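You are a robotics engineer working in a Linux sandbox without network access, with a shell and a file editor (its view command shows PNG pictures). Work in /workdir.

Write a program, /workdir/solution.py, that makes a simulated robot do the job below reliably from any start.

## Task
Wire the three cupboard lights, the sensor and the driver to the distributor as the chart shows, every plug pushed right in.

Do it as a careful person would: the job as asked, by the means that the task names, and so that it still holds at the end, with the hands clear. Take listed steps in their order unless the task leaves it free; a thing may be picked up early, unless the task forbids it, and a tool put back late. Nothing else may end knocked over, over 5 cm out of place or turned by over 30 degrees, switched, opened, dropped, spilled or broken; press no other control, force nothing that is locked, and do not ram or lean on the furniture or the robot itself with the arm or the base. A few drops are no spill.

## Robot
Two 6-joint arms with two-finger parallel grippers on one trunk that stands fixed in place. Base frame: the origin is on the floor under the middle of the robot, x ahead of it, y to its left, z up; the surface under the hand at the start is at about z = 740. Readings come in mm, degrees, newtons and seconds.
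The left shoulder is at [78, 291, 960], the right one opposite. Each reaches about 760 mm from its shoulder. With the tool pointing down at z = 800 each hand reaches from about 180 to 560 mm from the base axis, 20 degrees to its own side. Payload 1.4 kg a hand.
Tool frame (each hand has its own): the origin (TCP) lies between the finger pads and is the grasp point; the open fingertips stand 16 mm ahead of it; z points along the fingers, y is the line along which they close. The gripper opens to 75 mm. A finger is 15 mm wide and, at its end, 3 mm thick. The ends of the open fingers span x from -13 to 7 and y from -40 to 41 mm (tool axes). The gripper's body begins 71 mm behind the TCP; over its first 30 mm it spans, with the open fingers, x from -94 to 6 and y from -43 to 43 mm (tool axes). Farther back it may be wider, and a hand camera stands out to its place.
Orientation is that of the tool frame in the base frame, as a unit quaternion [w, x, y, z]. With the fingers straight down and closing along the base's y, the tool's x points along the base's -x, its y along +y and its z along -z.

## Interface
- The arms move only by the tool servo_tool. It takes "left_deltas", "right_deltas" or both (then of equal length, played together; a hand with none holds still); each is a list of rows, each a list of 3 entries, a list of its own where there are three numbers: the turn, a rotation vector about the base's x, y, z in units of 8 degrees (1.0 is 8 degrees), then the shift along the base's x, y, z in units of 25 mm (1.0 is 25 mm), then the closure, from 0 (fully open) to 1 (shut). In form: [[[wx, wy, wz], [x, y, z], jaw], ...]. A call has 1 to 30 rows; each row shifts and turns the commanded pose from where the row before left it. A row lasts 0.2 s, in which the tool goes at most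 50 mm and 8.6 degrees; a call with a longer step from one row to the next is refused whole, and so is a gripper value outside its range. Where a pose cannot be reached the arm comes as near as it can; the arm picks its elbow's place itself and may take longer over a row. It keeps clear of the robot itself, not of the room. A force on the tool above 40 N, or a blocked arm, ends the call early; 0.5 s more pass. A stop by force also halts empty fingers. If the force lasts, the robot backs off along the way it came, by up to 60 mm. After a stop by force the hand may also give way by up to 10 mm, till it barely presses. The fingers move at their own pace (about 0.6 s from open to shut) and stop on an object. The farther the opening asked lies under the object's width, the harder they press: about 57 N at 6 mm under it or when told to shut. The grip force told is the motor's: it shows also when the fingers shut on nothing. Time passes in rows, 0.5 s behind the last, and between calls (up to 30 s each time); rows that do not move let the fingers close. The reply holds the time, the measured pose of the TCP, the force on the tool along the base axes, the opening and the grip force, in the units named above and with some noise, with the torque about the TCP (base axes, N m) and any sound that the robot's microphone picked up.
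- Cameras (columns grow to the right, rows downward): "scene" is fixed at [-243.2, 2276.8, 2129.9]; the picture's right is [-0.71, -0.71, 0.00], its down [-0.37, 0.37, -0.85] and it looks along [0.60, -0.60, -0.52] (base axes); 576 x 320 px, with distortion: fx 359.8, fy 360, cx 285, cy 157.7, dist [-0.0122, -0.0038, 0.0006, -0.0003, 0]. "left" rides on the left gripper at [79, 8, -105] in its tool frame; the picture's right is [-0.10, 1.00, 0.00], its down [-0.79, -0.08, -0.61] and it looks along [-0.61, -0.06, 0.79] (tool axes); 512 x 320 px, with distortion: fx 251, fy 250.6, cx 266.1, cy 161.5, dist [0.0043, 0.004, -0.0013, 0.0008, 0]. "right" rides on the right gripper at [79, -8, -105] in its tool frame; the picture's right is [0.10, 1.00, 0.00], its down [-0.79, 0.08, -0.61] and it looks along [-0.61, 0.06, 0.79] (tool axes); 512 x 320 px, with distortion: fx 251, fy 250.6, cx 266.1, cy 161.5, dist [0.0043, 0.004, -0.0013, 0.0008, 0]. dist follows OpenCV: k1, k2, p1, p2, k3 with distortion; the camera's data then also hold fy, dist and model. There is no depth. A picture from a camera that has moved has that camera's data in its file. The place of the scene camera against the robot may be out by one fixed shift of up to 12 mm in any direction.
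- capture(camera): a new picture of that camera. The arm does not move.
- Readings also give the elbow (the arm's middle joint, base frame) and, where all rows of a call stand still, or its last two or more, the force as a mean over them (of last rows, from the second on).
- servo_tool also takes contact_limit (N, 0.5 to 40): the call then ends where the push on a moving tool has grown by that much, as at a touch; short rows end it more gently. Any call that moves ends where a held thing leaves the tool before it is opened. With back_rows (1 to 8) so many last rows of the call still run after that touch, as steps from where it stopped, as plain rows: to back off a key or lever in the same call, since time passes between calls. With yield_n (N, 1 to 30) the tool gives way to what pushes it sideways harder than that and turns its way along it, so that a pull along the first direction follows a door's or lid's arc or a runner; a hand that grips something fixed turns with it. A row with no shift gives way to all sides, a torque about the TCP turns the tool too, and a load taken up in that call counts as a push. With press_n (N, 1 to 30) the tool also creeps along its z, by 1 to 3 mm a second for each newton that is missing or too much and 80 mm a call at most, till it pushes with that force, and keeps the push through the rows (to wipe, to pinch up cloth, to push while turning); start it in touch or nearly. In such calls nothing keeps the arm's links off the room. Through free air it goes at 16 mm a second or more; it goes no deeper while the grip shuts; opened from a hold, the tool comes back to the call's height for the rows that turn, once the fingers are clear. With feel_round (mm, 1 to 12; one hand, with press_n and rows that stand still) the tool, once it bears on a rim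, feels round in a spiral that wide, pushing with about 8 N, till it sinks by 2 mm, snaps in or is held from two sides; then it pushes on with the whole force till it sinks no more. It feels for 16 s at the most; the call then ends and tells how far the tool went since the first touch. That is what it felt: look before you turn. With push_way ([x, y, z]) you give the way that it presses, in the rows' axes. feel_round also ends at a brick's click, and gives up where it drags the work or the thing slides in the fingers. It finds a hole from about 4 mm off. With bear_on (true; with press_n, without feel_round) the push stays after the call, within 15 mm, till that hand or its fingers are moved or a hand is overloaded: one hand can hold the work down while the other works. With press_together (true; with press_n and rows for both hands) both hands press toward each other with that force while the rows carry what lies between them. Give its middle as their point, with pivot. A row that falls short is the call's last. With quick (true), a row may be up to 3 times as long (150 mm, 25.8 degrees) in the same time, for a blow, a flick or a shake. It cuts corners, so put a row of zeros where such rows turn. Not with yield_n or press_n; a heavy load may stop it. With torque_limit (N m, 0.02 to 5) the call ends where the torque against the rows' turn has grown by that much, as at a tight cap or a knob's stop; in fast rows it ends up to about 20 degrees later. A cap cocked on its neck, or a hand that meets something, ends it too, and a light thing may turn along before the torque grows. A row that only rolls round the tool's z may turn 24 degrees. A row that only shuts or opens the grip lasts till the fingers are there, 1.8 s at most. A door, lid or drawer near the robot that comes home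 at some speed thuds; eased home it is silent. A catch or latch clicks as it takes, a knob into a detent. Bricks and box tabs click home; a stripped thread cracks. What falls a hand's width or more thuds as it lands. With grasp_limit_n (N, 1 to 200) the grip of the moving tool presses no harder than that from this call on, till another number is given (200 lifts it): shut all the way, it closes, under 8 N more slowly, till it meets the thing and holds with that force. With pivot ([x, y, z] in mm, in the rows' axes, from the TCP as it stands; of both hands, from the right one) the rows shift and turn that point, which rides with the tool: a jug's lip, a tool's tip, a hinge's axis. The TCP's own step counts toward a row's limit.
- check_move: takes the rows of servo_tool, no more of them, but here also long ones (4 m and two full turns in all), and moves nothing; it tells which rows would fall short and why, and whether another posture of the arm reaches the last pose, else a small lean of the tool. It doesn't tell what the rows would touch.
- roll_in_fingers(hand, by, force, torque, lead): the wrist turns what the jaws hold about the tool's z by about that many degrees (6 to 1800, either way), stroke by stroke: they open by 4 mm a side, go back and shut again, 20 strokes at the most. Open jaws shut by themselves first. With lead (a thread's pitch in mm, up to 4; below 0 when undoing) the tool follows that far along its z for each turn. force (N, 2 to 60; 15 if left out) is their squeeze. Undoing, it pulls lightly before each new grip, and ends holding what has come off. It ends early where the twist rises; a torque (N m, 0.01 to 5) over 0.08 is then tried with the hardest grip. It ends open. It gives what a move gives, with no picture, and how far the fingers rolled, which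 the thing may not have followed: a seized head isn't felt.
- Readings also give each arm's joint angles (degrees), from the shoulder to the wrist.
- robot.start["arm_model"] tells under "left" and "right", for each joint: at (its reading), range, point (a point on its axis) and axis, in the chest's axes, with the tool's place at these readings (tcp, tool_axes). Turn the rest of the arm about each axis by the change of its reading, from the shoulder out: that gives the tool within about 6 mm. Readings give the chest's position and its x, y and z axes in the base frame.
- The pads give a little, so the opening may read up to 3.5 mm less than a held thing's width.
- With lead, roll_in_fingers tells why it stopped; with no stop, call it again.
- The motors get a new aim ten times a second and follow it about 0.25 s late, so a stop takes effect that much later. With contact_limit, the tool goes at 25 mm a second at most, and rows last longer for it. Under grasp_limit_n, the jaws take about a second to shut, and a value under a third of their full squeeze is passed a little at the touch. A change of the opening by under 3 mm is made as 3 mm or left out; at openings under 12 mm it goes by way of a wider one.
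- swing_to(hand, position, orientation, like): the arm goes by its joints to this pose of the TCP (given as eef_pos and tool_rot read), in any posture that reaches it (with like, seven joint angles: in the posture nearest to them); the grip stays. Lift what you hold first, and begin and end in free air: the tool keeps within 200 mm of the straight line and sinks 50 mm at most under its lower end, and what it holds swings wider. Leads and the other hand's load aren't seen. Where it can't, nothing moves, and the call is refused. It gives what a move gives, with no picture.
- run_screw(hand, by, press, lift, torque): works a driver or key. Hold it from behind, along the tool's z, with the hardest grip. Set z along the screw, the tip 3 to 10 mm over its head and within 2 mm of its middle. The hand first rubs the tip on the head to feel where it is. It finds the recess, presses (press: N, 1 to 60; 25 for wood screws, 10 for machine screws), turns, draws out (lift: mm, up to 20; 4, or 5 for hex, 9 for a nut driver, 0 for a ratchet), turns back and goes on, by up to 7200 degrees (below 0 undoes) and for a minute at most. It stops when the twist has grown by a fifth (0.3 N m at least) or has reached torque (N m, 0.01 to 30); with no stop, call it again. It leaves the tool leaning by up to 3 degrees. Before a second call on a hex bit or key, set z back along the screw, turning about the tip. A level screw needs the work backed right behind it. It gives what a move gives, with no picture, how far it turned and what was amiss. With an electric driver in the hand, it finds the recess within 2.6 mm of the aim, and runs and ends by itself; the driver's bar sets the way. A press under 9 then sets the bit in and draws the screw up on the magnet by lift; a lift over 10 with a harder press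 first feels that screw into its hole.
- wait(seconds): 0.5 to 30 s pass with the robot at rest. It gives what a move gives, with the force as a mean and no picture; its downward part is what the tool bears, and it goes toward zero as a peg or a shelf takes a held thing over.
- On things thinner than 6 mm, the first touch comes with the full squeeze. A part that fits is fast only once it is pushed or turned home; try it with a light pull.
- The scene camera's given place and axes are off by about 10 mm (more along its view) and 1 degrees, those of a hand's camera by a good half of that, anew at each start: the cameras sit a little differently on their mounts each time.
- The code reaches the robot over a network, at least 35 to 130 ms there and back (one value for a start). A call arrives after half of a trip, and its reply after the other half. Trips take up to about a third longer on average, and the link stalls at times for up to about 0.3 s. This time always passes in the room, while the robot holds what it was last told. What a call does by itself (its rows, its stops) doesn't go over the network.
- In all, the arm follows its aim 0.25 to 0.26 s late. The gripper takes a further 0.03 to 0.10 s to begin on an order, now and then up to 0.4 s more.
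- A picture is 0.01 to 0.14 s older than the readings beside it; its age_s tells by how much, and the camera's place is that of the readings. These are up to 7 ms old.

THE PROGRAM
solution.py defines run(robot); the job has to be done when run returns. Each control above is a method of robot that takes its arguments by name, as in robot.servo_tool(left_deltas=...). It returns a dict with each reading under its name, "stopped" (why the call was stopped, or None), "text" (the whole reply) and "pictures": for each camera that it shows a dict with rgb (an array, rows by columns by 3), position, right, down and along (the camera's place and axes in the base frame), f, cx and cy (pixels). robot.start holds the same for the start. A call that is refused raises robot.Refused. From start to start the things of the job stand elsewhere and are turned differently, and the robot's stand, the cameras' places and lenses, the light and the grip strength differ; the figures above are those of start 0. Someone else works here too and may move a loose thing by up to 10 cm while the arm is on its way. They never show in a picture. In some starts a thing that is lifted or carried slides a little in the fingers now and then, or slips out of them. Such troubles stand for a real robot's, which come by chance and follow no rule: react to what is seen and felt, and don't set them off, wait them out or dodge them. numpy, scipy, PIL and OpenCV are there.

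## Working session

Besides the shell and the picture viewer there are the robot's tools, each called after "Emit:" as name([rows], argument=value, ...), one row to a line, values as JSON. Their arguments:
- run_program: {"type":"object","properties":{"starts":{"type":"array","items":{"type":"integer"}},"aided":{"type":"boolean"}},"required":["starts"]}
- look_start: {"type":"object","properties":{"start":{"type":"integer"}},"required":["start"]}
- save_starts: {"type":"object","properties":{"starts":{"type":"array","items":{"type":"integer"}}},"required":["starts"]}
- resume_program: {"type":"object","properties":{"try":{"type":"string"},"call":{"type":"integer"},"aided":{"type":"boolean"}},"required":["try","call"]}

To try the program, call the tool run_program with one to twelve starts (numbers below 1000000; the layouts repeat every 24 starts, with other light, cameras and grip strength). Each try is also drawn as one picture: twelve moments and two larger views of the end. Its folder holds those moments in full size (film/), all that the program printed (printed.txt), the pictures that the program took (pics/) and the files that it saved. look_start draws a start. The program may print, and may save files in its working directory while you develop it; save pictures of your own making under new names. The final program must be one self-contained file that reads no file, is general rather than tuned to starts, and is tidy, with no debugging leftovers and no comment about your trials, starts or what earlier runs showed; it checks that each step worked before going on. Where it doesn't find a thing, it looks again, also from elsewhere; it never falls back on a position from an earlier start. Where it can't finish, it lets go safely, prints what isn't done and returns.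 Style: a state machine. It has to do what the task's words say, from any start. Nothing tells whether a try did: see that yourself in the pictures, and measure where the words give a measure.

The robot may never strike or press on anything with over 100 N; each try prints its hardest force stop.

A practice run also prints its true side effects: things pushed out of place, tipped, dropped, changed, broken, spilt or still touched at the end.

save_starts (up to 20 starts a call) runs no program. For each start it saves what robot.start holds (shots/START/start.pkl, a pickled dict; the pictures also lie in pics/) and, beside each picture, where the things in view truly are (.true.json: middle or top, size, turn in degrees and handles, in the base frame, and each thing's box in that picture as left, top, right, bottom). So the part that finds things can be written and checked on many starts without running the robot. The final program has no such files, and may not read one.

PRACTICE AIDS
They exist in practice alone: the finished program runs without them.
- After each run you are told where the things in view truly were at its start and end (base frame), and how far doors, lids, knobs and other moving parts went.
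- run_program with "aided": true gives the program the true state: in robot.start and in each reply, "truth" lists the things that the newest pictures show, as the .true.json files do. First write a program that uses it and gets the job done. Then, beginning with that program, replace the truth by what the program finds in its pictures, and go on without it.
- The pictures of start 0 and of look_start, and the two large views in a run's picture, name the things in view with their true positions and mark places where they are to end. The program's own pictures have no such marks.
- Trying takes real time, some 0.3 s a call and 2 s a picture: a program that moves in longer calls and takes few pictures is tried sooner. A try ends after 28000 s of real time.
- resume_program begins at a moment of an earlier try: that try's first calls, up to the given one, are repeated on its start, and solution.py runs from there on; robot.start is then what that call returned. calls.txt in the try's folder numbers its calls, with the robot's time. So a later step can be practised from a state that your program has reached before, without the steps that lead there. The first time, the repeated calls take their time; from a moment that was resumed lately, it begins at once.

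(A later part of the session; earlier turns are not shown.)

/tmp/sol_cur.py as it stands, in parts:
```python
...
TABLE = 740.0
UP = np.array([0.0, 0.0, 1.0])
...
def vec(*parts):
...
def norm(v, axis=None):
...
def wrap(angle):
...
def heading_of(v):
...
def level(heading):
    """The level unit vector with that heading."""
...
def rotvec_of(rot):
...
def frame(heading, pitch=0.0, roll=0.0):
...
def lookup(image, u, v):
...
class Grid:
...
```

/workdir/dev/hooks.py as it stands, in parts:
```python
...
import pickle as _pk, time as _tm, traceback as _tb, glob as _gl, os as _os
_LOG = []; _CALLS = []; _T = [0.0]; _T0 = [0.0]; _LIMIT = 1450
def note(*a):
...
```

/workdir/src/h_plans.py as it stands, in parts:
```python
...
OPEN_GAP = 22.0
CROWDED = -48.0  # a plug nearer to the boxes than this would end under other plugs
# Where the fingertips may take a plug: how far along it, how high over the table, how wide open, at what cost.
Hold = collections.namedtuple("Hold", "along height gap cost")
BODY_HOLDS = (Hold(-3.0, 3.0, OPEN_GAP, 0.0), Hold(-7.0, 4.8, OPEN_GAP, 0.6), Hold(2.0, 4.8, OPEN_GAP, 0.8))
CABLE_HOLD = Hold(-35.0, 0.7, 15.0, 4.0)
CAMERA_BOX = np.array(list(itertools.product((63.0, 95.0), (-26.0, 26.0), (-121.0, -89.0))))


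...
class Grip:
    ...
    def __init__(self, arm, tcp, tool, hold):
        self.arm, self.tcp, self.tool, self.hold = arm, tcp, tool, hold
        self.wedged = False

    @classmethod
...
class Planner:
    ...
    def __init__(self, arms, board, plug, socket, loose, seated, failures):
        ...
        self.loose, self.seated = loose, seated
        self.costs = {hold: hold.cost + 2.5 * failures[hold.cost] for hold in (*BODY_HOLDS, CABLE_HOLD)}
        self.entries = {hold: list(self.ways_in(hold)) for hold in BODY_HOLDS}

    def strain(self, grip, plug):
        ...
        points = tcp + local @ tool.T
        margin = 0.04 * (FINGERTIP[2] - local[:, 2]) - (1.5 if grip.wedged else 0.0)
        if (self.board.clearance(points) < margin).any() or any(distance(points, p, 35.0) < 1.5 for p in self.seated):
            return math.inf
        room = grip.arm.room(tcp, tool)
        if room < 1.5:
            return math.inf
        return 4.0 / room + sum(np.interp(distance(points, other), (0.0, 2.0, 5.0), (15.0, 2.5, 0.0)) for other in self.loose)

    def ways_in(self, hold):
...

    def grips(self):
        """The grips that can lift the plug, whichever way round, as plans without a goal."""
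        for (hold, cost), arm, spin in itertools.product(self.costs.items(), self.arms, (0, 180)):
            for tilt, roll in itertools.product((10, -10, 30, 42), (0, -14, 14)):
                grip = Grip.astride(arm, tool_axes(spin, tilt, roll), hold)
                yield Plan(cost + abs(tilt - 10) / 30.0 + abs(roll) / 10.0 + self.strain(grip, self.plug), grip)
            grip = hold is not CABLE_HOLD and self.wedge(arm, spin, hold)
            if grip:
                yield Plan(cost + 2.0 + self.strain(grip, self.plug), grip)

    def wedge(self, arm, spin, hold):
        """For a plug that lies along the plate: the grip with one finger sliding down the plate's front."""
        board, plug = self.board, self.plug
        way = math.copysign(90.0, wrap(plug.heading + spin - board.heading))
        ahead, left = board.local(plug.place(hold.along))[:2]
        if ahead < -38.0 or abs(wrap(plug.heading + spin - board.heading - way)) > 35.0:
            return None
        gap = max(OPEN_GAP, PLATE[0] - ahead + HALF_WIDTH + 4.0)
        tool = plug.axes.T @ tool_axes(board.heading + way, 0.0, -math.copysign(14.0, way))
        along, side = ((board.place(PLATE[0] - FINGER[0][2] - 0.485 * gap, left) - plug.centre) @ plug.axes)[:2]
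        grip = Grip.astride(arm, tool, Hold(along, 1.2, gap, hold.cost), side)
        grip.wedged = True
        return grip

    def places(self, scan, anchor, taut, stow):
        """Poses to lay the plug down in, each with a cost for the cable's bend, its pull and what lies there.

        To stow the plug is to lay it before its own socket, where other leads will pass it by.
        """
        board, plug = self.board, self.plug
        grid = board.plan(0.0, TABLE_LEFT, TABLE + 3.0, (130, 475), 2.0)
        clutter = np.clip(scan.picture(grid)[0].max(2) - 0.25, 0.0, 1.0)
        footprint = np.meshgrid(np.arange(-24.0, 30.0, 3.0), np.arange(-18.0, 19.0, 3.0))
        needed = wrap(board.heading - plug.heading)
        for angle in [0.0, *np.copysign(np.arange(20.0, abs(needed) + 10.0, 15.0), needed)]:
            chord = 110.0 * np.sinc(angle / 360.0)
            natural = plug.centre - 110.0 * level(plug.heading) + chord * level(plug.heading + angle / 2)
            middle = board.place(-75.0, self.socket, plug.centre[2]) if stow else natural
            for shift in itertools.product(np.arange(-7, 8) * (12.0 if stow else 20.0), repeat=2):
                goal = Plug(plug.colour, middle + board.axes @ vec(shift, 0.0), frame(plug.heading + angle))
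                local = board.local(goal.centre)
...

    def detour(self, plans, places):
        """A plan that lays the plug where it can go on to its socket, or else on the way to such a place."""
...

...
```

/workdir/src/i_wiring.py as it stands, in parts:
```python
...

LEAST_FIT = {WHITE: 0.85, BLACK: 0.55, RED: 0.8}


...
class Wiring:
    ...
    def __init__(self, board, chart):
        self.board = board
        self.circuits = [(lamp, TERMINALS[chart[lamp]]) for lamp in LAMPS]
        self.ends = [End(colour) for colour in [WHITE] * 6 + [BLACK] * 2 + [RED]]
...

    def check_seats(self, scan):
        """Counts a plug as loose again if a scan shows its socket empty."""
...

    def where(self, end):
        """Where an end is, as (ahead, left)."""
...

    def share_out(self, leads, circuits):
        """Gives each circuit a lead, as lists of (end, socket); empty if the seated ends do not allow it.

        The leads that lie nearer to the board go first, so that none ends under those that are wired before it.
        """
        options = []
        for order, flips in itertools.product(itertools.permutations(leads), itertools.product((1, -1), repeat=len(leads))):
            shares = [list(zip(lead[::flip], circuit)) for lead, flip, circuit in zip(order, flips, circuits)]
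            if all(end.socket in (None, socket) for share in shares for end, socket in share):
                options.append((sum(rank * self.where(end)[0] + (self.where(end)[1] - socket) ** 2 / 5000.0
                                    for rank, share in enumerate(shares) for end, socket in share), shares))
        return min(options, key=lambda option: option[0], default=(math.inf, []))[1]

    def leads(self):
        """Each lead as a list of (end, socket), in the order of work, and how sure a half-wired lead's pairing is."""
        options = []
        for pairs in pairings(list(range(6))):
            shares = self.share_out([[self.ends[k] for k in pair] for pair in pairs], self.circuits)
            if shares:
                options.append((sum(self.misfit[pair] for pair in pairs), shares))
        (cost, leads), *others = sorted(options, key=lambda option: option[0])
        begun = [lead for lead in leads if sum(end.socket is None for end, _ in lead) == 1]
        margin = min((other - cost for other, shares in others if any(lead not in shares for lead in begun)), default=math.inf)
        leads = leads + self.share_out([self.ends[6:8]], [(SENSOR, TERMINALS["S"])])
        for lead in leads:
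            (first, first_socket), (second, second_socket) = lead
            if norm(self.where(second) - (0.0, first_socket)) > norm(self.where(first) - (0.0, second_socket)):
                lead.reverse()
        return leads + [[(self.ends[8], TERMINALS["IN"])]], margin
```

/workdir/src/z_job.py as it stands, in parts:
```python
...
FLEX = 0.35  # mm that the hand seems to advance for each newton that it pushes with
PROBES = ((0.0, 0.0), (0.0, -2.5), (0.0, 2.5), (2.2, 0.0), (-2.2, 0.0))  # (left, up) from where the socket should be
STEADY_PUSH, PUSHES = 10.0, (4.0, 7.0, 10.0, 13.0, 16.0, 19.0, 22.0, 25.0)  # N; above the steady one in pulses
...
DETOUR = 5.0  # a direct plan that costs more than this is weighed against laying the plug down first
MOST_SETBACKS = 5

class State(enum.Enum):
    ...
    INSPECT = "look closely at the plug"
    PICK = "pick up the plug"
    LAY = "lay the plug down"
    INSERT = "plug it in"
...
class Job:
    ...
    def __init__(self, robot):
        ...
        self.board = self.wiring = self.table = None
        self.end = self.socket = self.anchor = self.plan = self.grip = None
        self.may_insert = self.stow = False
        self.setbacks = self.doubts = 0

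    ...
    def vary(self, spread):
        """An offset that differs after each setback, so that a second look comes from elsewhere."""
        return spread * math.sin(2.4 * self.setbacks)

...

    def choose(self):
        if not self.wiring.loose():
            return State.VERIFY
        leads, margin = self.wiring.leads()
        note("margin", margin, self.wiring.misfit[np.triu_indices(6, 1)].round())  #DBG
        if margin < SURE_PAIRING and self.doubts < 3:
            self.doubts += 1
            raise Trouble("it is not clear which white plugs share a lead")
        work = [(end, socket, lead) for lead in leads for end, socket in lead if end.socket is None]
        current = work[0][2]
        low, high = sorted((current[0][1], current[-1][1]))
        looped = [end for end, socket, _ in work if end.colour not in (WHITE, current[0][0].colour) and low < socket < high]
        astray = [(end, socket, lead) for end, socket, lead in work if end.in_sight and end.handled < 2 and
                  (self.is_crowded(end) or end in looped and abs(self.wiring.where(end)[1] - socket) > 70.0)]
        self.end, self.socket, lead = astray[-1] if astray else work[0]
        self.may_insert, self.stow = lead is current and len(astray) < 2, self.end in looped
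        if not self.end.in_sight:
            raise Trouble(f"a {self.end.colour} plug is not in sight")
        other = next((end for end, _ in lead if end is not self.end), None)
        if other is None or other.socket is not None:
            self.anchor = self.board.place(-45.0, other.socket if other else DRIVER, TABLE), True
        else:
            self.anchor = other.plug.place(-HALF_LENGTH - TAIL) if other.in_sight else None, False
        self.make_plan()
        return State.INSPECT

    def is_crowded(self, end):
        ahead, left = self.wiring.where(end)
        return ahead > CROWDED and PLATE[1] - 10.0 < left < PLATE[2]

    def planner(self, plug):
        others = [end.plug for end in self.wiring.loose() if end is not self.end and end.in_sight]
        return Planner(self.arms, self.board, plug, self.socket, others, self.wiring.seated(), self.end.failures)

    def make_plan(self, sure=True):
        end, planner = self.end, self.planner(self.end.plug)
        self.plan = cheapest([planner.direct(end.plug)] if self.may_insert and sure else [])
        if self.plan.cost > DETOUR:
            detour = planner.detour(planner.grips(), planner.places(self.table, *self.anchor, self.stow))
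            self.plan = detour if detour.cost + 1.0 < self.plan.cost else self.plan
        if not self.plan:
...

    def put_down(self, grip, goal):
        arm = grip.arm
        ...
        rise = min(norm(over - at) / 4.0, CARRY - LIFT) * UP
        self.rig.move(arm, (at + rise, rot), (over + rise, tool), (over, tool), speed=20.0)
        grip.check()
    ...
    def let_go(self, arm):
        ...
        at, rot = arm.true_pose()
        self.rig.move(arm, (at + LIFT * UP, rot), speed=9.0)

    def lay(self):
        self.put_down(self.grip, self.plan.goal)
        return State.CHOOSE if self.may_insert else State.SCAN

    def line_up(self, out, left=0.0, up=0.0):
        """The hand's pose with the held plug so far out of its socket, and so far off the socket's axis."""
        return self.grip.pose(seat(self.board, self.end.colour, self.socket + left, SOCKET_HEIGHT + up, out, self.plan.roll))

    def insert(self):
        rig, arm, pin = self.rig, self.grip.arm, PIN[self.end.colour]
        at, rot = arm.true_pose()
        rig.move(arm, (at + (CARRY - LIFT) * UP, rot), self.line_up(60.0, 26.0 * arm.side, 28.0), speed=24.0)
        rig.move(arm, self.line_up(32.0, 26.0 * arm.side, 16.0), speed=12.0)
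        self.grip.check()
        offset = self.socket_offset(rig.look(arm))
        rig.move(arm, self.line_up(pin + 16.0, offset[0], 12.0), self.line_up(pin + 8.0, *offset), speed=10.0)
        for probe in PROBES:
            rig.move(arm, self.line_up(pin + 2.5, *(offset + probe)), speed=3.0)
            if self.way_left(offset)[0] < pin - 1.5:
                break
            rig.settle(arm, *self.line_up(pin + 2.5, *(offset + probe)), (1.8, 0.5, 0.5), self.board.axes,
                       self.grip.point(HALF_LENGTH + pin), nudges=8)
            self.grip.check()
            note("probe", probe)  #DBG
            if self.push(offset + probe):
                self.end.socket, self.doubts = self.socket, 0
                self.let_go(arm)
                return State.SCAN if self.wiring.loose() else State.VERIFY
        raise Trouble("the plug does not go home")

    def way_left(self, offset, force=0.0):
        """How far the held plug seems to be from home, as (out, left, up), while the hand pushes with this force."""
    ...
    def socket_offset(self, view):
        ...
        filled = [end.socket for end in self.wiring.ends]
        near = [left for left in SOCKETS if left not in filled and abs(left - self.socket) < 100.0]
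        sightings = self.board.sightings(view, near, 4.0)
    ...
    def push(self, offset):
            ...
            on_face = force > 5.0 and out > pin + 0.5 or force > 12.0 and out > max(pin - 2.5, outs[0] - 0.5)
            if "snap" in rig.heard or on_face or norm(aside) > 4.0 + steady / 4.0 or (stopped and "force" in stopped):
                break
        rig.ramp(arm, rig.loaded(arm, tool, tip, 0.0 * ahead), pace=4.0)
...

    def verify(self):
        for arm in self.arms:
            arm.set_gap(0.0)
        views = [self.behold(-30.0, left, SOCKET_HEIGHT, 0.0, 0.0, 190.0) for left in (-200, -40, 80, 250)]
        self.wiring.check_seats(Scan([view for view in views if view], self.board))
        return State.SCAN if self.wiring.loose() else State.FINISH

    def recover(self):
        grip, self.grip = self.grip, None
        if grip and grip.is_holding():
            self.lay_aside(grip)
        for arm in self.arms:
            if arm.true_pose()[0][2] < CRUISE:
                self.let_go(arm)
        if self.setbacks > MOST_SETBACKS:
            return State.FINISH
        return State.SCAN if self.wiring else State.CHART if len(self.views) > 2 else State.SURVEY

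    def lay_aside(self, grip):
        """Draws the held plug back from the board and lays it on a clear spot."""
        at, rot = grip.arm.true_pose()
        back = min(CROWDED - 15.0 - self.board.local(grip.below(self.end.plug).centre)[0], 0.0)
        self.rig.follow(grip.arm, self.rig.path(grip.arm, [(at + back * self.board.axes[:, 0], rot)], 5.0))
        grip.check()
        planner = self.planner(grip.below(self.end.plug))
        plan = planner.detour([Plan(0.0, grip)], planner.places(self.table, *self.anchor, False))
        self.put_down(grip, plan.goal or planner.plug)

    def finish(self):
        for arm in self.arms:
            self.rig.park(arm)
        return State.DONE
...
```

```bash
cd /workdir && python3 - <<'EOF'
p='src/g_leads.py'; s=open(p).read()
open(p,'w').write(s)

p='src/h_plans.py'; s=open(p).read()
s=s.replace("CROWDED = -48.0  # a plug nearer to the boxes than this would end under other plugs\n","STOWED, LAID = -45.0, -68.0  # how far ahead a plug may be put down\nARCH = -140.0  # the cable of a seated plug hangs over the table up to here\n")
s=s.replace("CABLE_HOLD = Hold(-35.0, 0.7, 15.0, 4.0)\n","CABLE_HOLD = Hold(-35.0, 0.7, 15.0, 4.0)\nROLLING = Hold(0.0, 8.5, 0.0, 4.5)  # shut fingertips bear on the plug and roll it off the plate\n")
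s=s.replace("        self.wedged = False\n","")
s=s.replace("self.costs = {hold: hold.cost + 2.5 * failures[hold.cost] for hold in (*BODY_HOLDS, CABLE_HOLD)}","self.costs = {hold: hold.cost + 2.5 * failures[hold] for hold in (*BODY_HOLDS, CABLE_HOLD, ROLLING)}")
s=s.replace("margin = 0.04 * (FINGERTIP[2] - local[:, 2]) - (1.5 if grip.wedged else 0.0)","margin = 0.04 * (FINGERTIP[2] - local[:, 2])")
s=s.replace('''        room = grip.arm.room(tcp, tool)
        if room < 1.5:
            return math.inf
        return 4.0 / room + sum(np.interp(distance(points, other), (0.0, 2.0, 5.0), (15.0, 2.5, 0.0)) for other in self.loose)
''','''        crowding = sum(np.interp(distance(points, other), (0.0, 2.0, 5.0), (15.0, 2.5, 0.0)) for other in self.loose)
        return grip.arm.strain(tcp, tool) + crowding
''')
a=s.index('    def grips(self):'); b=s.index('    def detour(self, plans, places):')
s=s[:a]+'''    def grips(self):
        """The grips that can lift the plug, whichever way round, as plans without a goal."""
        for hold, arm, spin in itertools.product((*BODY_HOLDS, CABLE_HOLD), self.arms, (0, 180)):
            for tilt, roll in itertools.product((10, -10, 30, 42), (0, -14, 14)):
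                grip = Grip.astride(arm, tool_axes(spin, tilt, roll), hold)
                yield Plan(self.costs[hold] + abs(tilt - 10) / 30.0 + abs(roll) / 10.0 + self.strain(grip, self.plug), grip)

    def rollings(self):
        """For a plug that lies by the plate: the ways to set the fingertips on it, leaning away from the board."""
        board, plug = self.board, self.plug
        if on_table(board.local(plug.centre), 25.0):
            return
        for arm, way, tilt in itertools.product(self.arms, (-90.0, 90.0), (0, 20)):
            grip = Grip.astride(arm, plug.axes.T @ tool_axes(board.heading + way, tilt, -math.copysign(15.0, way)), ROLLING)
            grip.tcp -= board.axes[:, 0] @ plug.axes
            yield Plan(self.costs[ROLLING] + tilt / 30.0 + self.strain(grip, plug), grip)

    def places(self, scan, anchor, taut, arches, stow):
        """Poses to lay the plug down in, each with a cost for the cable's bend, its pull and what lies there.

        The arches are the sockets of other leads. To stow the plug is to lay it close before its own socket.
        """
        board, plug = self.board, self.plug
        grid = board.plan(0.0, TABLE_LEFT, TABLE + 3.0, (130, 475), 2.0)
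        clutter = np.clip(scan.picture(grid)[0].max(2) - 0.25, 0.0, 1.0)
        footprint = np.meshgrid(np.arange(-24.0, 30.0, 3.0), np.arange(-18.0, 19.0, 3.0))
        needed = wrap(board.heading - plug.heading)
        for angle in [0.0, *np.copysign(np.arange(20.0, abs(needed) + 10.0, 15.0), needed)]:
            chord = 110.0 * np.sinc(angle / 360.0)
            natural = plug.centre - 110.0 * level(plug.heading) + chord * level(plug.heading + angle / 2)
            middle = board.place(STOWED - 1.0, self.socket, plug.centre[2]) if stow else natural
            bend = abs(needed - angle) / 40.0 if stow else abs(angle) / 60.0
            for shift in itertools.product(np.arange(-7, 8) * (10.0 if stow else 20.0), repeat=2):
                goal = Plug(plug.colour, middle + board.axes @ vec(shift, 0.0), frame(plug.heading + angle))
                local = board.local(goal.centre)
                stretch = -math.inf if anchor is None else norm(goal.place(-HALF_LENGTH - TAIL - 25.0) - anchor) + 25.0
                stretch -= CABLE[plug.colour]
                if local[0] < (STOWED if stow else LAID) and on_table(local, 40.0) and not (taut and stretch > -25.0):
                    rows, columns = grid.cell(goal.place(*footprint))
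                    covered = (local[0] > ARCH) * sum(max(60.0 - abs(local[1] - left), 0.0) for left in arches) / 8.0
                    yield (norm(shift) / 35.0 + bend + covered + max(stretch, 0.0) / 60.0
                           + 40.0 * lookup(clutter, columns, rows).mean()
                           + 5.0 * any(norm(other.centre - goal.centre) < 40.0 for other in self.loose)), goal

'''+s[b:]
open(p,'w').write(s)

p='src/i_wiring.py'; s=open(p).read()
s=s.replace("LEAST_FIT = {WHITE: 0.85, BLACK: 0.55, RED: 0.8}\n",'''LEAST_FIT = {WHITE: 0.8, BLACK: 0.55, RED: 0.8}
# One piece of the work: an end, the socket that it goes to, and the same for its lead's other end (None at the driver).
Step = collections.namedtuple("Step", "end socket other other_socket")
''')
s=s.replace("self.circuits = [(lamp, TERMINALS[chart[lamp]]) for lamp in LAMPS]","self.circuits = sorted(((TERMINALS[chart[lamp]], lamp) for lamp in LAMPS), reverse=True)")
a=s.index('    def check_seats(self, scan):'); b=s.index('    def where(self, end):')
s=s[:a]+'''    def unseat(self, end):
        print(f"A {end.colour} plug has come out of its socket.")
        note("OUT", end.socket)  #DBG
        end.plug, end.socket = Plug(end.colour, self.board.place(-60.0, end.socket, TABLE), np.eye(3)), None

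    def update(self, scan):
        """Recognises the loose plugs in a new scan and follows the white cables between them."""
        for colour in COLOURS:
            found = [plug for plug in scan.plugs(colour) if plug.fit > LEAST_FIT[colour]]
            tails = {end: scan.tail(seat(self.board, colour, end.socket)) for end in self.ends
                     if end.colour == colour and end.socket is not None}
            if len(found) > len(self.loose(colour)) and min(tails.values(), default=0.0) < 0.0:
                self.unseat(min(tails, key=tails.get))
            ends = self.loose(colour)
            note("scan", colour, len(ends), [(self.board.local(p.centre)[:2].round().tolist(), round(p.heading), round(float(p.fit), 1), round(float(p.surety), 1)) for p in found[:len(ends) + 1]])  #DBG
            found = found[:len(ends)]
            moved = [[math.sqrt(norm(end.plug.centre - plug.centre) + 0.5 * min(abs(wrap(end.plug.heading - plug.heading)), 60.0))
                      if end.plug else 9.0 for plug in found] for end in ends]
            for end in ends:
                end.in_sight = False
            for row, column in zip(*optimize.linear_sum_assignment(np.reshape(moved, (len(ends), len(found))))):
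                ends[row].see(found[column])
        seen = [k for k, end in enumerate(self.ends[:6]) if end.socket is None and end.in_sight]
        if len(seen) > 1:
            misfits = scan.misfits([self.ends[k].plug for k in seen])
            traced = misfits.min(1) < 0.6 * WORST_MISFIT
            self.misfit[np.ix_(seen, seen)] += 0.5 * (traced | traced[:, None]) * (misfits - self.misfit[np.ix_(seen, seen)])

'''+s[b:]
a=s.index('    def share_out(self, leads, circuits):')
s=s[:a]+'''    def share_out(self, leads, circuits):
        """Gives each circuit a lead, as a step for each of its ends; empty if the seated ends do not allow it.

        The leads that lie nearer to the board get the earlier circuits, so that none ends under those wired before it.
        """
        options = []
        for order, flips in itertools.product(itertools.permutations(leads), itertools.product((1, -1), repeat=len(leads))):
            shares = [[Step(lead[::flip][k], circuit[k], lead[::flip][1 - k], circuit[1 - k]) for k in (0, 1)]
                      for lead, flip, circuit in zip(order, flips, circuits)]
            if all(step.end.socket in (None, step.socket) for share in shares for step in share):
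                options.append((sum(rank * self.where(step.end)[0] + (self.where(step.end)[1] - step.socket) ** 2 / 5000.0
                                    for rank, share in enumerate(shares) for step in share), shares))
        return min(options, key=lambda option: option[0], default=(math.inf, []))[1]

    def steps(self):
        """The steps that are left, in their order, and by how much the white plugs' pairing beats the next best.

        The lights' terminals go first, from the left, and then the lights, from the right: so no lead has to be
        carried over one that lies on it. The sensor follows, and the driver is last.
        """
        options = []
        for pairs in pairings(list(range(6))):
            shares = self.share_out([[self.ends[k] for k in pair] for pair in pairs], self.circuits)
            if shares:
                options.append((sum(self.misfit[pair] for pair in pairs), shares))
        (cost, lights), (next_cost, _), *_ = sorted(options + [(math.inf, [])], key=lambda option: option[0])
        terminals, lamps = zip(*lights)
        steps = [*terminals, *sorted(lamps, key=lambda step: step.socket),
                 *self.share_out([self.ends[6:8]], [(TERMINALS["S"], SENSOR)])[0],
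                 Step(self.ends[8], TERMINALS["IN"], None, DRIVER)]
        return [step for step in steps if step.end.socket is None], next_cost - cost

    def is_in_the_way(self, step, first):
        """Whether a step's plug would be covered or shut out from its socket by the cable of the first step."""
        ahead, left = self.where(step.end)
        if step.end in (first.end, first.other) or not step.end.in_sight or step.end.handled > 1:
            return False
        if step.end.colour == WHITE:
            return ahead > ARCH and abs(left - first.socket) < 40.0
        enclosed = (step.socket - first.socket) * (step.socket - first.other_socket) < 0
        return enclosed and (left - first.socket) * np.sign(step.socket - first.socket) < 35.0
'''
open(p,'w').write(s)

p='src/z_job.py'; s=open(p).read()
s=s.replace("PROBES = ((0.0, 0.0), (0.0, -2.5), (0.0, 2.5), (2.2, 0.0), (-2.2, 0.0))  # (left, up) from where the socket should be",
"# Where to try the pin, as (left, up) from the socket; one that misses slides down the face.\nPROBES = ((0.0, 0.5), (0.0, 4.5), (2.2, 3.5), (-2.2, 3.5), (0.0, 8.0))")
s=s.replace('''    PICK = "pick up the plug"
''','''    ROLL = "roll the plug away from the board"
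    PICK = "pick up the plug"
''')
s=s.replace('''        self.end = self.socket = self.anchor = self.plan = self.grip = None
        self.may_insert = self.stow = False
''','''        self.step = self.end = self.plan = self.grip = None
        self.is_due = False
''')
s=s.replace("return spread * math.sin(2.4 * self.setbacks)","return spread * math.sin(2.4 * (self.setbacks + self.doubts))")
a=s.index('    def choose(self):'); b=s.index('    def put_down(self, grip, goal):')
s=s[:a]+'''    def choose(self):
        if not self.wiring.loose():
            return State.VERIFY
        steps, margin = self.wiring.steps()
        note("margin", margin, self.wiring.misfit[np.triu_indices(6, 1)].round())  #DBG
        if (margin < SURE_PAIRING or not all(step.end.in_sight for step in steps)) and self.doubts < 2:
            self.doubts += 1
            return State.SCAN
        self.step = next((step for step in steps if self.wiring.is_in_the_way(step, steps[0])), steps[0])
        self.end, self.is_due = self.step.end, self.step is steps[0]
        if not self.end.in_sight:
            raise Trouble(f"a {self.end.colour} plug is not in sight")
        self.make_plan()
        return State.INSPECT

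    def planner(self, plug):
        others = [end.plug for end in self.wiring.loose() if end is not self.end and end.in_sight]
        return Planner(self.arms, self.board, plug, self.step.socket, others, self.wiring.seated(), self.end.failures)

    def places(self, planner, stow):
        """Where the chosen plug could be laid down, given where the other end of its lead is."""
        other, arches = self.step.other, set(itertools.chain(*self.wiring.circuits)) - {self.step.socket}
        if other is None or other.socket is not None:
            return planner.places(self.table, self.board.place(-45.0, self.step.other_socket, TABLE), True, arches, stow)
        return planner.places(self.table, other.plug.place(-HALF_LENGTH - TAIL) if other.in_sight else None, False, arches, stow)

    def make_plan(self, sure=True):
        end, planner = self.end, self.planner(self.end.plug)
        self.plan = cheapest([planner.direct(end.plug)] if self.is_due and sure else [])
        if self.plan.cost > DETOUR:
            detour = planner.detour(planner.grips(), self.places(planner, stow=end.colour != WHITE and not self.is_due))
            self.plan = detour if detour.cost + 1.0 < self.plan.cost else self.plan
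            self.plan = cheapest([self.plan, *planner.rollings(self.plan)])
        if not self.plan:
            raise Trouble(f"no hand can take the {end.colour} plug")
        p, g = self.plan, self.plan.grip  #DBG
        note("plan", end.colour, self.board.local(end.plug.centre)[:2].round(), round(end.plug.heading), "to", self.step.socket, g.arm.hand, "cost", round(p.cost, 1), "z", g.tool[:, 2], "rev" * int(g.tool[1, 1] < 0), "ROLLING" * (g.hold is ROLLING), "along", round(g.hold.along), "roll", p.roll, "goal", p.goal and (self.board.local(p.goal.centre)[:2].round().tolist(), round(p.goal.heading)))  #DBG

    def look_closely(self):
        """Renews the chosen plug's pose from a near view by the arm that is to handle it."""
        end, grip = self.end, self.plan.grip
        grip.arm.set_gap(OPEN_GAP)
        view = self.rig.behold([grip.arm], end.plug.centre, heading_of(grip.pose(end.plug)[1][:, 1]) - 90.0, 3.0, 205.0)
        if view:
            near = [plug for plug in Scan([view], self.board).plugs(end.colour, end.plug.centre, 45.0)
                    if plug.fit > 0.8 * LEAST_FIT[end.colour] and norm(plug.centre - end.plug.centre) < 30.0]
            note("inspect", [((p.centre - end.plug.centre) @ end.plug.axes, round(wrap(p.heading - end.plug.heading), 1), round(float(p.fit), 2), round(float(p.surety), 2)) for p in near])  #DBG
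            if not near:
                raise Trouble(f"the {end.colour} plug is not where it was")
            end.see(min(near, key=lambda plug: norm(plug.centre - end.plug.centre) - 10.0 * plug.fit))

    def inspect(self):
        self.look_closely()
        self.make_plan(sure=self.end.plug.surety > 0.6 or self.end.handled > 2)
        return State.ROLL if self.plan.grip.hold is ROLLING else State.PICK

    # Handling

    def approach(self):
        """Brings the fingertips right over the place where they are to meet the plug. Returns the pose at the plug."""
        rig, grip, plug = self.rig, self.plan.grip, self.end.plug
        tcp, tool = grip.pose(plug)
        self.end.failures[grip.hold] += 1
        grip.arm.set_gap(grip.hold.gap)
        rig.reach(grip.arm, tcp + 19.0 * UP, tool)
        rig.move(grip.arm, (tcp + 13.0 * UP, tool), speed=5.0)
        rig.settle(grip.arm, tcp + 13.0 * UP, tool, (1.8, 1.0, 2.5), plug.axes)
        return tcp, tool

    def roll(self):
        arm, away, before = self.plan.grip.arm, -self.board.axes[:, 0], self.end.plug.centre
        tcp, tool = self.approach()
        self.rig.move(arm, (tcp, tool), speed=3.0)
        note("pressed", self.board.local(arm.true_pose()[0]) - self.board.local(tcp), arm.force)  #DBG
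        self.rig.move(arm, (tcp + 32.0 * away, tool), speed=4.0)
        self.rig.move(arm, (tcp + 32.0 * away + LIFT * UP, tool), speed=9.0)
        self.look_closely()
        if (self.end.plug.centre - before) @ away < 4.0:
            raise Trouble("it has stayed where it was")
        self.end.failures.clear()
        return State.CHOOSE

    def pick(self):
        rig, end, grip = self.rig, self.end, self.plan.grip
        arm, plug = grip.arm, end.plug
        tcp, tool = self.approach()
        rig.move(arm, (tcp, tool), speed=3.5)
        note("down", (arm.true_pose()[0] - tcp) @ plug.axes, arm.force)  #DBG
        if arm.true_pose()[0][2] < tcp[2] + 6.0 or arm.force[2] < 3.0:
            rig.settle(arm, tcp, tool, (3.0, 2.0, 0.9), plug.axes, nudges=3)
        if arm.true_pose()[0][2] > tcp[2] + 3.5:
            raise Trouble("something lies under the fingers")
        rig.grip(arm, 0.0)
        at, rot = arm.true_pose()
        note("shut", (at - tcp) @ plug.axes, np.degrees(rotvec_of(rot @ tool.T)), arm.gap, arm.force)  #DBG
        if not grip.is_holding():
            raise Trouble("the fingers did not close on the plug alone")
        self.grip = grip.closed(at, rot, plug)
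        self.lift()
        end.failures.clear()
        end.handled += 1
        return State.LAY if self.plan.goal else State.INSERT

    def lift(self):
        """Raises the held plug, drawing it back from under whatever may lie on its nose and away from the board."""
        arm, plug = self.grip.arm, self.grip.below(self.end.plug)
        at, rot = arm.true_pose()
        shift = -18.0 * level(plug.heading)
        shift -= max(0.0, self.board.local(plug.centre + shift)[0] + 35.0) * self.board.axes[:, 0]
        shift *= arm.strain(at + shift + LIFT * UP, rot) < math.inf
        self.rig.tow(arm, (at + 0.2 * shift + 7.0 * UP, rot), (at + shift + LIFT * UP, rot), speed=9.0)
        self.grip.check()

'''+s[b:]
s=s.replace("self.rig.move(arm, (at + rise, rot), (over + rise, tool), (over, tool), speed=20.0)","self.rig.tow(arm, (at + rise, rot), (over + rise, tool), (over, tool), speed=15.0)")
s=s.replace('''        self.rig.move(arm, (at + LIFT * UP, rot), speed=9.0)

    def lay''','''        if at[2] < CRUISE:
            self.rig.move(arm, (vec(at[:2], CRUISE), rot), speed=14.0)

    def lay''')
s=s.replace("return State.CHOOSE if self.may_insert else State.SCAN","return State.CHOOSE if self.is_due else State.SCAN")
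s=s.replace("self.socket + left, SOCKET_HEIGHT + up","self.step.socket + left, SOCKET_HEIGHT + up")
a=s.index('    def insert(self):'); b=s.index('    def way_left(self')
s=s[:a]+'''    def insert(self):
        rig, arm, pin = self.rig, self.grip.arm, PIN[self.end.colour]
        at, rot = arm.true_pose()
        rig.tow(arm, (at + (CARRY - LIFT) * UP, rot), self.line_up(60.0, 26.0 * arm.side, 28.0), speed=15.0)
        self.grip.check()
        rig.move(arm, self.line_up(32.0, 26.0 * arm.side, 16.0), speed=12.0)
        offset = self.socket_offset(rig.look(arm))
        rig.move(arm, self.line_up(pin + 16.0, offset[0], 12.0), self.line_up(pin + 8.0, *offset), speed=10.0)
        for probe in PROBES:
            rig.move(arm, self.line_up(pin + 2.5, *(offset + probe)), speed=3.0)
            rig.settle(arm, *self.line_up(pin + 2.5, *(offset + probe)), (1.8, 0.5, 0.5), self.board.axes,
                       self.grip.point(HALF_LENGTH + pin), nudges=8)
            self.grip.check()
            note("probe", probe)  #DBG
            if self.push(offset + probe):
                self.end.socket, self.doubts = self.step.socket, 0
                self.let_go(arm)
                return State.SCAN if self.wiring.loose() else State.VERIFY
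            rig.move(arm, self.line_up(pin + 14.0, *offset), speed=5.0)
        raise Trouble("the plug does not go home")

'''+s[b:]
s=s.replace("abs(left - self.socket)","abs(left - self.step.socket)")
s=s.replace('''            if "snap" in rig.heard or on_face or norm(aside) > 4.0 + steady / 4.0 or (stopped and "force" in stopped):
''','''            sliding = out > pin - 3.5 and norm(aside) > 4.0 + steady / 4.0
            if "snap" in rig.heard or on_face or sliding or (stopped and "force" in stopped):
''')
a=s.index('    def verify(self):'); b=s.index('    def finish(self):')
s=s[:a]+'''    def verify(self):
        for arm in self.arms:
            arm.set_gap(0.0)
        views = [self.behold(-30.0, left, SOCKET_HEIGHT, 0.0, 0.0, 190.0) for left in (-200, -40, 80, 250)]
        views += [self.behold(-15.0, left, SOCKET_HEIGHT, 0.0, -20.0, 190.0) for left in (250, 80, -40, -200)]
        self.table = Scan([view for view in views if view], self.board)
        note("tails", [round(float(self.table.tail(plug)), 2) for plug in self.wiring.seated()])  #DBG
        return State.FINISH

    def recover(self):
        grip, self.grip = self.grip, None
        if grip and grip.is_holding():
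            self.lay_aside(grip)
        for arm in self.arms:
            if arm not in self.rig.parked:
                self.let_go(arm)
        if self.setbacks > MOST_SETBACKS:
            return State.FINISH
        return State.SCAN if self.wiring else State.CHART if len(self.views) > 2 else State.SURVEY

    def lay_aside(self, grip):
        """Draws the held plug back from the board and lays it on a clear spot, unless it lies on the table already."""
        at, rot = grip.arm.true_pose()
        if (at + rot @ grip.point(0.0))[2] > TABLE + 12.0:
            back = min(LAID + 5.0 - self.board.local(grip.below(self.end.plug).centre)[0], 0.0)
            self.rig.follow(grip.arm, self.rig.path(grip.arm, [(at + back * self.board.axes[:, 0], rot)], 5.0))
            grip.check()
            planner = self.planner(grip.below(self.end.plug))
            self.put_down(grip, planner.detour([Plan(0.0, grip)], self.places(planner, stow=False)).goal or planner.plug)

'''+s[b:]
s=s.replace("MOST_SETBACKS = 5","MOST_SETBACKS = 6")
open(p,'w').write(s)
EOF
grep -n "self.socket\|may_insert\|self.stow\|CROWDED\|\.room(" src/*.py
```

```text
src/h_plans.py:94:        self.arms, self.board, self.plug, self.socket = arms, board, plug, socket
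src/h_plans.py:115:                cost = max(self.strain(grip, seat(self.board, self.plug.colour, self.socket, out=out, roll=roll))
src/h_plans.py:157:            middle = board.place(STOWED - 1.0, self.socket, plug.centre[2]) if stow else natural
src/h_plans.py:195:        stage = self.board.place(-110.0, self.socket)
src/i_wiring.py:14:        self.colour, self.plug, self.socket = colour, None, None
src/z_job.py:295:        offset = self.socket_offset(rig.look(arm))
```

```bash
cd /workdir && python3 - <<'EOF'
p='src/z_job.py'; s=open(p).read()
s=s.replace('''            detour = planner.detour(planner.grips(), self.places(planner, stow=end.colour != WHITE and not self.is_due))
            self.plan = detour if detour.cost + 1.0 < self.plan.cost else self.plan
            self.plan = cheapest([self.plan, *planner.rollings(self.plan)])
''','''            grips, rolling = list(planner.grips()), cheapest(planner.rollings())
            detour = planner.detour(grips, self.places(planner, stow=end.colour != WHITE and not self.is_due))
            self.plan = detour if detour.cost + 1.0 < self.plan.cost else self.plan
            self.plan = rolling if not self.plan or rolling.cost < cheapest(grips).cost else self.plan
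''')
open(p,'w').write(s)
EOF
cat > dev/t11.py <<'EOF'
"""dry: choose() on a recorded scan"""
exec(open('/workdir/dev/lr.py').read())
for n in sys.argv[1:]:
    R=Run(n); m.note=lambda *a: a[0]=='plan' and print('  ',*a[1:7],*a[8:9],*a[11:]); print(n)
    J=Job.__new__(Job); J.arms=R.arms; J.board=R.board; J.wiring=Wiring(R.board,{297.:'3',213.:'1',-223.:'4'}); J.doubts=5
    J.table=Scan([R.view(k) for k in R.states('SCAN')[0]],R.board); J.wiring.update(J.table); t=time.time()
    for i in range(20):
        try:
            if J.choose()!=State.INSPECT: break
        except Trouble as e: print('   TROUBLE',e); break
        if J.plan.grip.hold is m.ROLLING: J.end.plug.centre=J.end.plug.centre-13*R.board.axes[:,0]
        elif J.plan.goal: J.end.plug=J.plan.goal; J.end.handled+=1
        else: J.end.socket=J.step.socket
    print('   time',round(time.time()-t,1))
EOF
python3 dev/t11.py 017_start48 017_start49 017_start51 017_start52 017_start55 2>&1 | cut -c1-150
```

```text
017_start48
   black [-19. -10.] -94 to 80.0 left 2.7   along -3 roll 0.0 goal ([-46.0, 110.0], 1)
   white [ -72. -130.] -85 to 48.0 left 0.2   along -3 roll 0 goal None
   white [-105. -243.] -88 to -16.0 left 0.6   along -3 roll 0 goal None
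   white [-177.  301.] 84 to -48.0 left 0.3   along -3 roll 0 goal None
   red [-188. -252.] 134 to -80.0 right 3.8   along -3 roll 0.0 goal ([-46.0, -100.0], -6)
   white [-225. -172.] -98 to -223.0 left 2.8   along -3 roll -24 goal None
   white [-124.  233.] 94 to 297.0 left 2.6 rev  along -3 roll 0.0 goal ([-144.0, 273.0], 94)
   black [-18. 290.] 87 to 139.0 left 2.4   along -3 roll 0.0 goal ([-56.0, 149.0], -8)
   white [-123.  342.] 94 to 213.0 left 0.3   along -3 roll 0 goal None
   white [-144.  273.] 94 to 297.0 left 0.6   along -3 roll 0 goal None
   black [-46. 110.] 1 to 80.0 left 0.2   along -3 roll 0 goal None
   black [-56. 149.] -8 to 139.0 left 0.2   along -3 roll 0 goal None
   red [ -46. -100.] -6 to -80.0 right 0.2   along -3 roll 0 goal None
   time 5.4
017_start49
   black [ -60. -105.] -94 to 80.0 left 3.3   along -3 roll 0.0 goal ([-116.0, 110.0], 1)
   white [-104. -145.] -92 to 48.0 left 0.2   along -3 roll 0 goal None
   white [-179. -121.] -90 to -16.0 left 0.1   along -3 roll 0 goal None
   white [-129.  274.] 90 to -48.0 left 0.4   along -3 roll 0 goal None
   red [-176. -255.] 148 to -80.0 right 5.4   along -3 roll 0.0 goal ([-66.0, -140.0], 7)
   white [-216. -177.] -72 to -223.0 left 2.8   along -3 roll -24 goal None
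   black [-83. 195.] 92 to 139.0 left 2.0   along -3 roll 0.0 goal ([-46.0, 139.0], -4)
   white [-44. 326.] 86 to 213.0 left 0.3   along -3 roll 0 goal None
   white [-170.  352.] 90 to 297.0 left 0.3   along -3 roll 0 goal None
   black [-116.  110.] 1 to 80.0 left 0.2   along -3 roll 0 goal None
   black [-46. 139.] -4 to 139.0 left 0.2   along -3 roll 0 goal None
   red [ -66. -140.] 7 to -80.0 right 0.2   along -3 roll 0 goal None
   time 5.5
017_start51
   black [-14. -30.] -104 to 80.0 right 4.6 rev ROLLING along 0 roll 0.0 goal None
   black [-27. -30.] -104 to 80.0 left 1.6   along -3 roll 0.0 goal ([-46.0, 110.0], 6)
   white [-110. -120.] -90 to 48.0 left 0.2   along -3 roll 0 goal None
   white [-159. -120.] -92 to -16.0 left 0.1   along -3 roll 0 goal None
   white [-179.  345.] 88 to -48.0 left 0.2   along -3 roll 0 goal None
   red [-169. -251.] 142 to -80.0 right 2.9   along -3 roll 0.0 goal ([-66.0, -110.0], 2)
   white [-206. -130.] -94 to -223.0 left 3.0   along -3 roll -24 goal None
   black [-27. 269.] 93 to 139.0 left 1.0   along -3 roll 0.0 goal ([-56.0, 149.0], -2)
   white [-113.  355.] 90 to 213.0 left 0.3   along -3 roll 0 goal None
   white [-142.  353.] 87 to 297.0 left 0.3   along -3 roll 0 goal None
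   black [-46. 110.] 6 to 80.0 left 0.2   along -3 roll 0 goal None
   black [-56. 149.] -2 to 139.0 left 0.2   along -3 roll 0 goal None
   red [ -66. -110.] 2 to -80.0 right 0.2   along -3 roll 0 goal None
   time 5.4
017_start52
   black [ -79. -128.] -109 to 80.0 left 4.3   along -3 roll 0.0 goal ([-66.0, 110.0], 1)
   white [ -88. -226.] -98 to 48.0 right 0.9   along -3 roll 0 goal None
   white [ -27. -185.] -86 to -16.0 right 0.4   along -3 roll 0 goal None
   white [-215.  310.] 90 to -48.0 left 1.5   along -3 roll 0 goal None
   red [-166. -225.] 136 to -80.0 right 5.2 rev  along -3 roll 0.0 goal ([-106.0, -110.0], 86)
   white [-199. -163.] -90 to -223.0 right 1.6   along -3 roll 0.0 goal ([-154.0, -149.0], -40)
   white [-154. -149.] -40 to -223.0 right 0.2   along -3 roll 0 goal None
   white [-24. 239.] 79 to 213.0 left 0.3   along -3 roll 0 goal None
   white [-135.  275.] 104 to 297.0 left 1.6 rev  along -3 roll 0.0 goal ([-102.0, 277.0], 69)
   white [-102.  277.] 69 to 297.0 left 0.2   along -3 roll 0 goal None
   black [-66. 110.] 1 to 80.0 left 0.1   along -3 roll 0 goal None
   black [-73. 162.] 115 to 139.0 left 4.0 rev  along -3 roll 0.0 goal ([-133.0, 142.0], 115)
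   black [-133.  142.] 115 to 139.0 right 1.8   along -3 roll 12 goal None
   red [-106. -110.] 86 to -80.0 right 0.2   along -3 roll 0 goal None
   time 9.4
017_start55
   black [-15. -83.] 113 to 80.0 right 4.6  ROLLING along 0 roll 0.0 goal None
   black [-28. -83.] 113 to 80.0 right 4.5   along -3 roll 0.0 goal ([-116.0, 110.0], 3)
   white [ -90. -172.] -98 to 48.0 left 0.2   along -3 roll 0 goal None
   white [-199. -158.] -94 to -16.0 left 0.1   along -3 roll 0 goal None
   white [-220.  250.] 92 to -48.0 right 0.6   along -3 roll 0 goal None
   red [-152. -234.] 136 to -80.0 right 3.6   along -3 roll 0.0 goal ([-116.0, -110.0], -4)
   white [-219. -223.] -88 to -223.0 left 2.7   along -3 roll -12 goal None
   black [-18. 218.] 90 to 139.0 left 3.0   along -3 roll 0.0 goal ([-76.0, 149.0], -5)
   white [-16. 295.] 83 to 213.0 left 6.1   along -7 roll 0.0 goal ([-76.0, 235.0], 83)
   white [-76. 235.] 83 to 213.0 left 0.4   along -3 roll 0 goal None
   white [-159.  314.] 86 to 297.0 left 0.3   along -3 roll 0 goal None
   black [-116.  110.] 3 to 80.0 left 0.2   along -3 roll 0 goal None
   black [-76. 149.] -5 to 139.0 left 0.2   along -3 roll 0 goal None
   red [-116. -110.] -4 to -80.0 left 0.2   along -3 roll 0 goal None
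   time 8.4
```

```bash
cd /workdir && sed -i 's/_LIMIT = 1450/_LIMIT = 1800/' dev/hooks.py
python3 dev/build.py dev
```

```text
1990 lines
```

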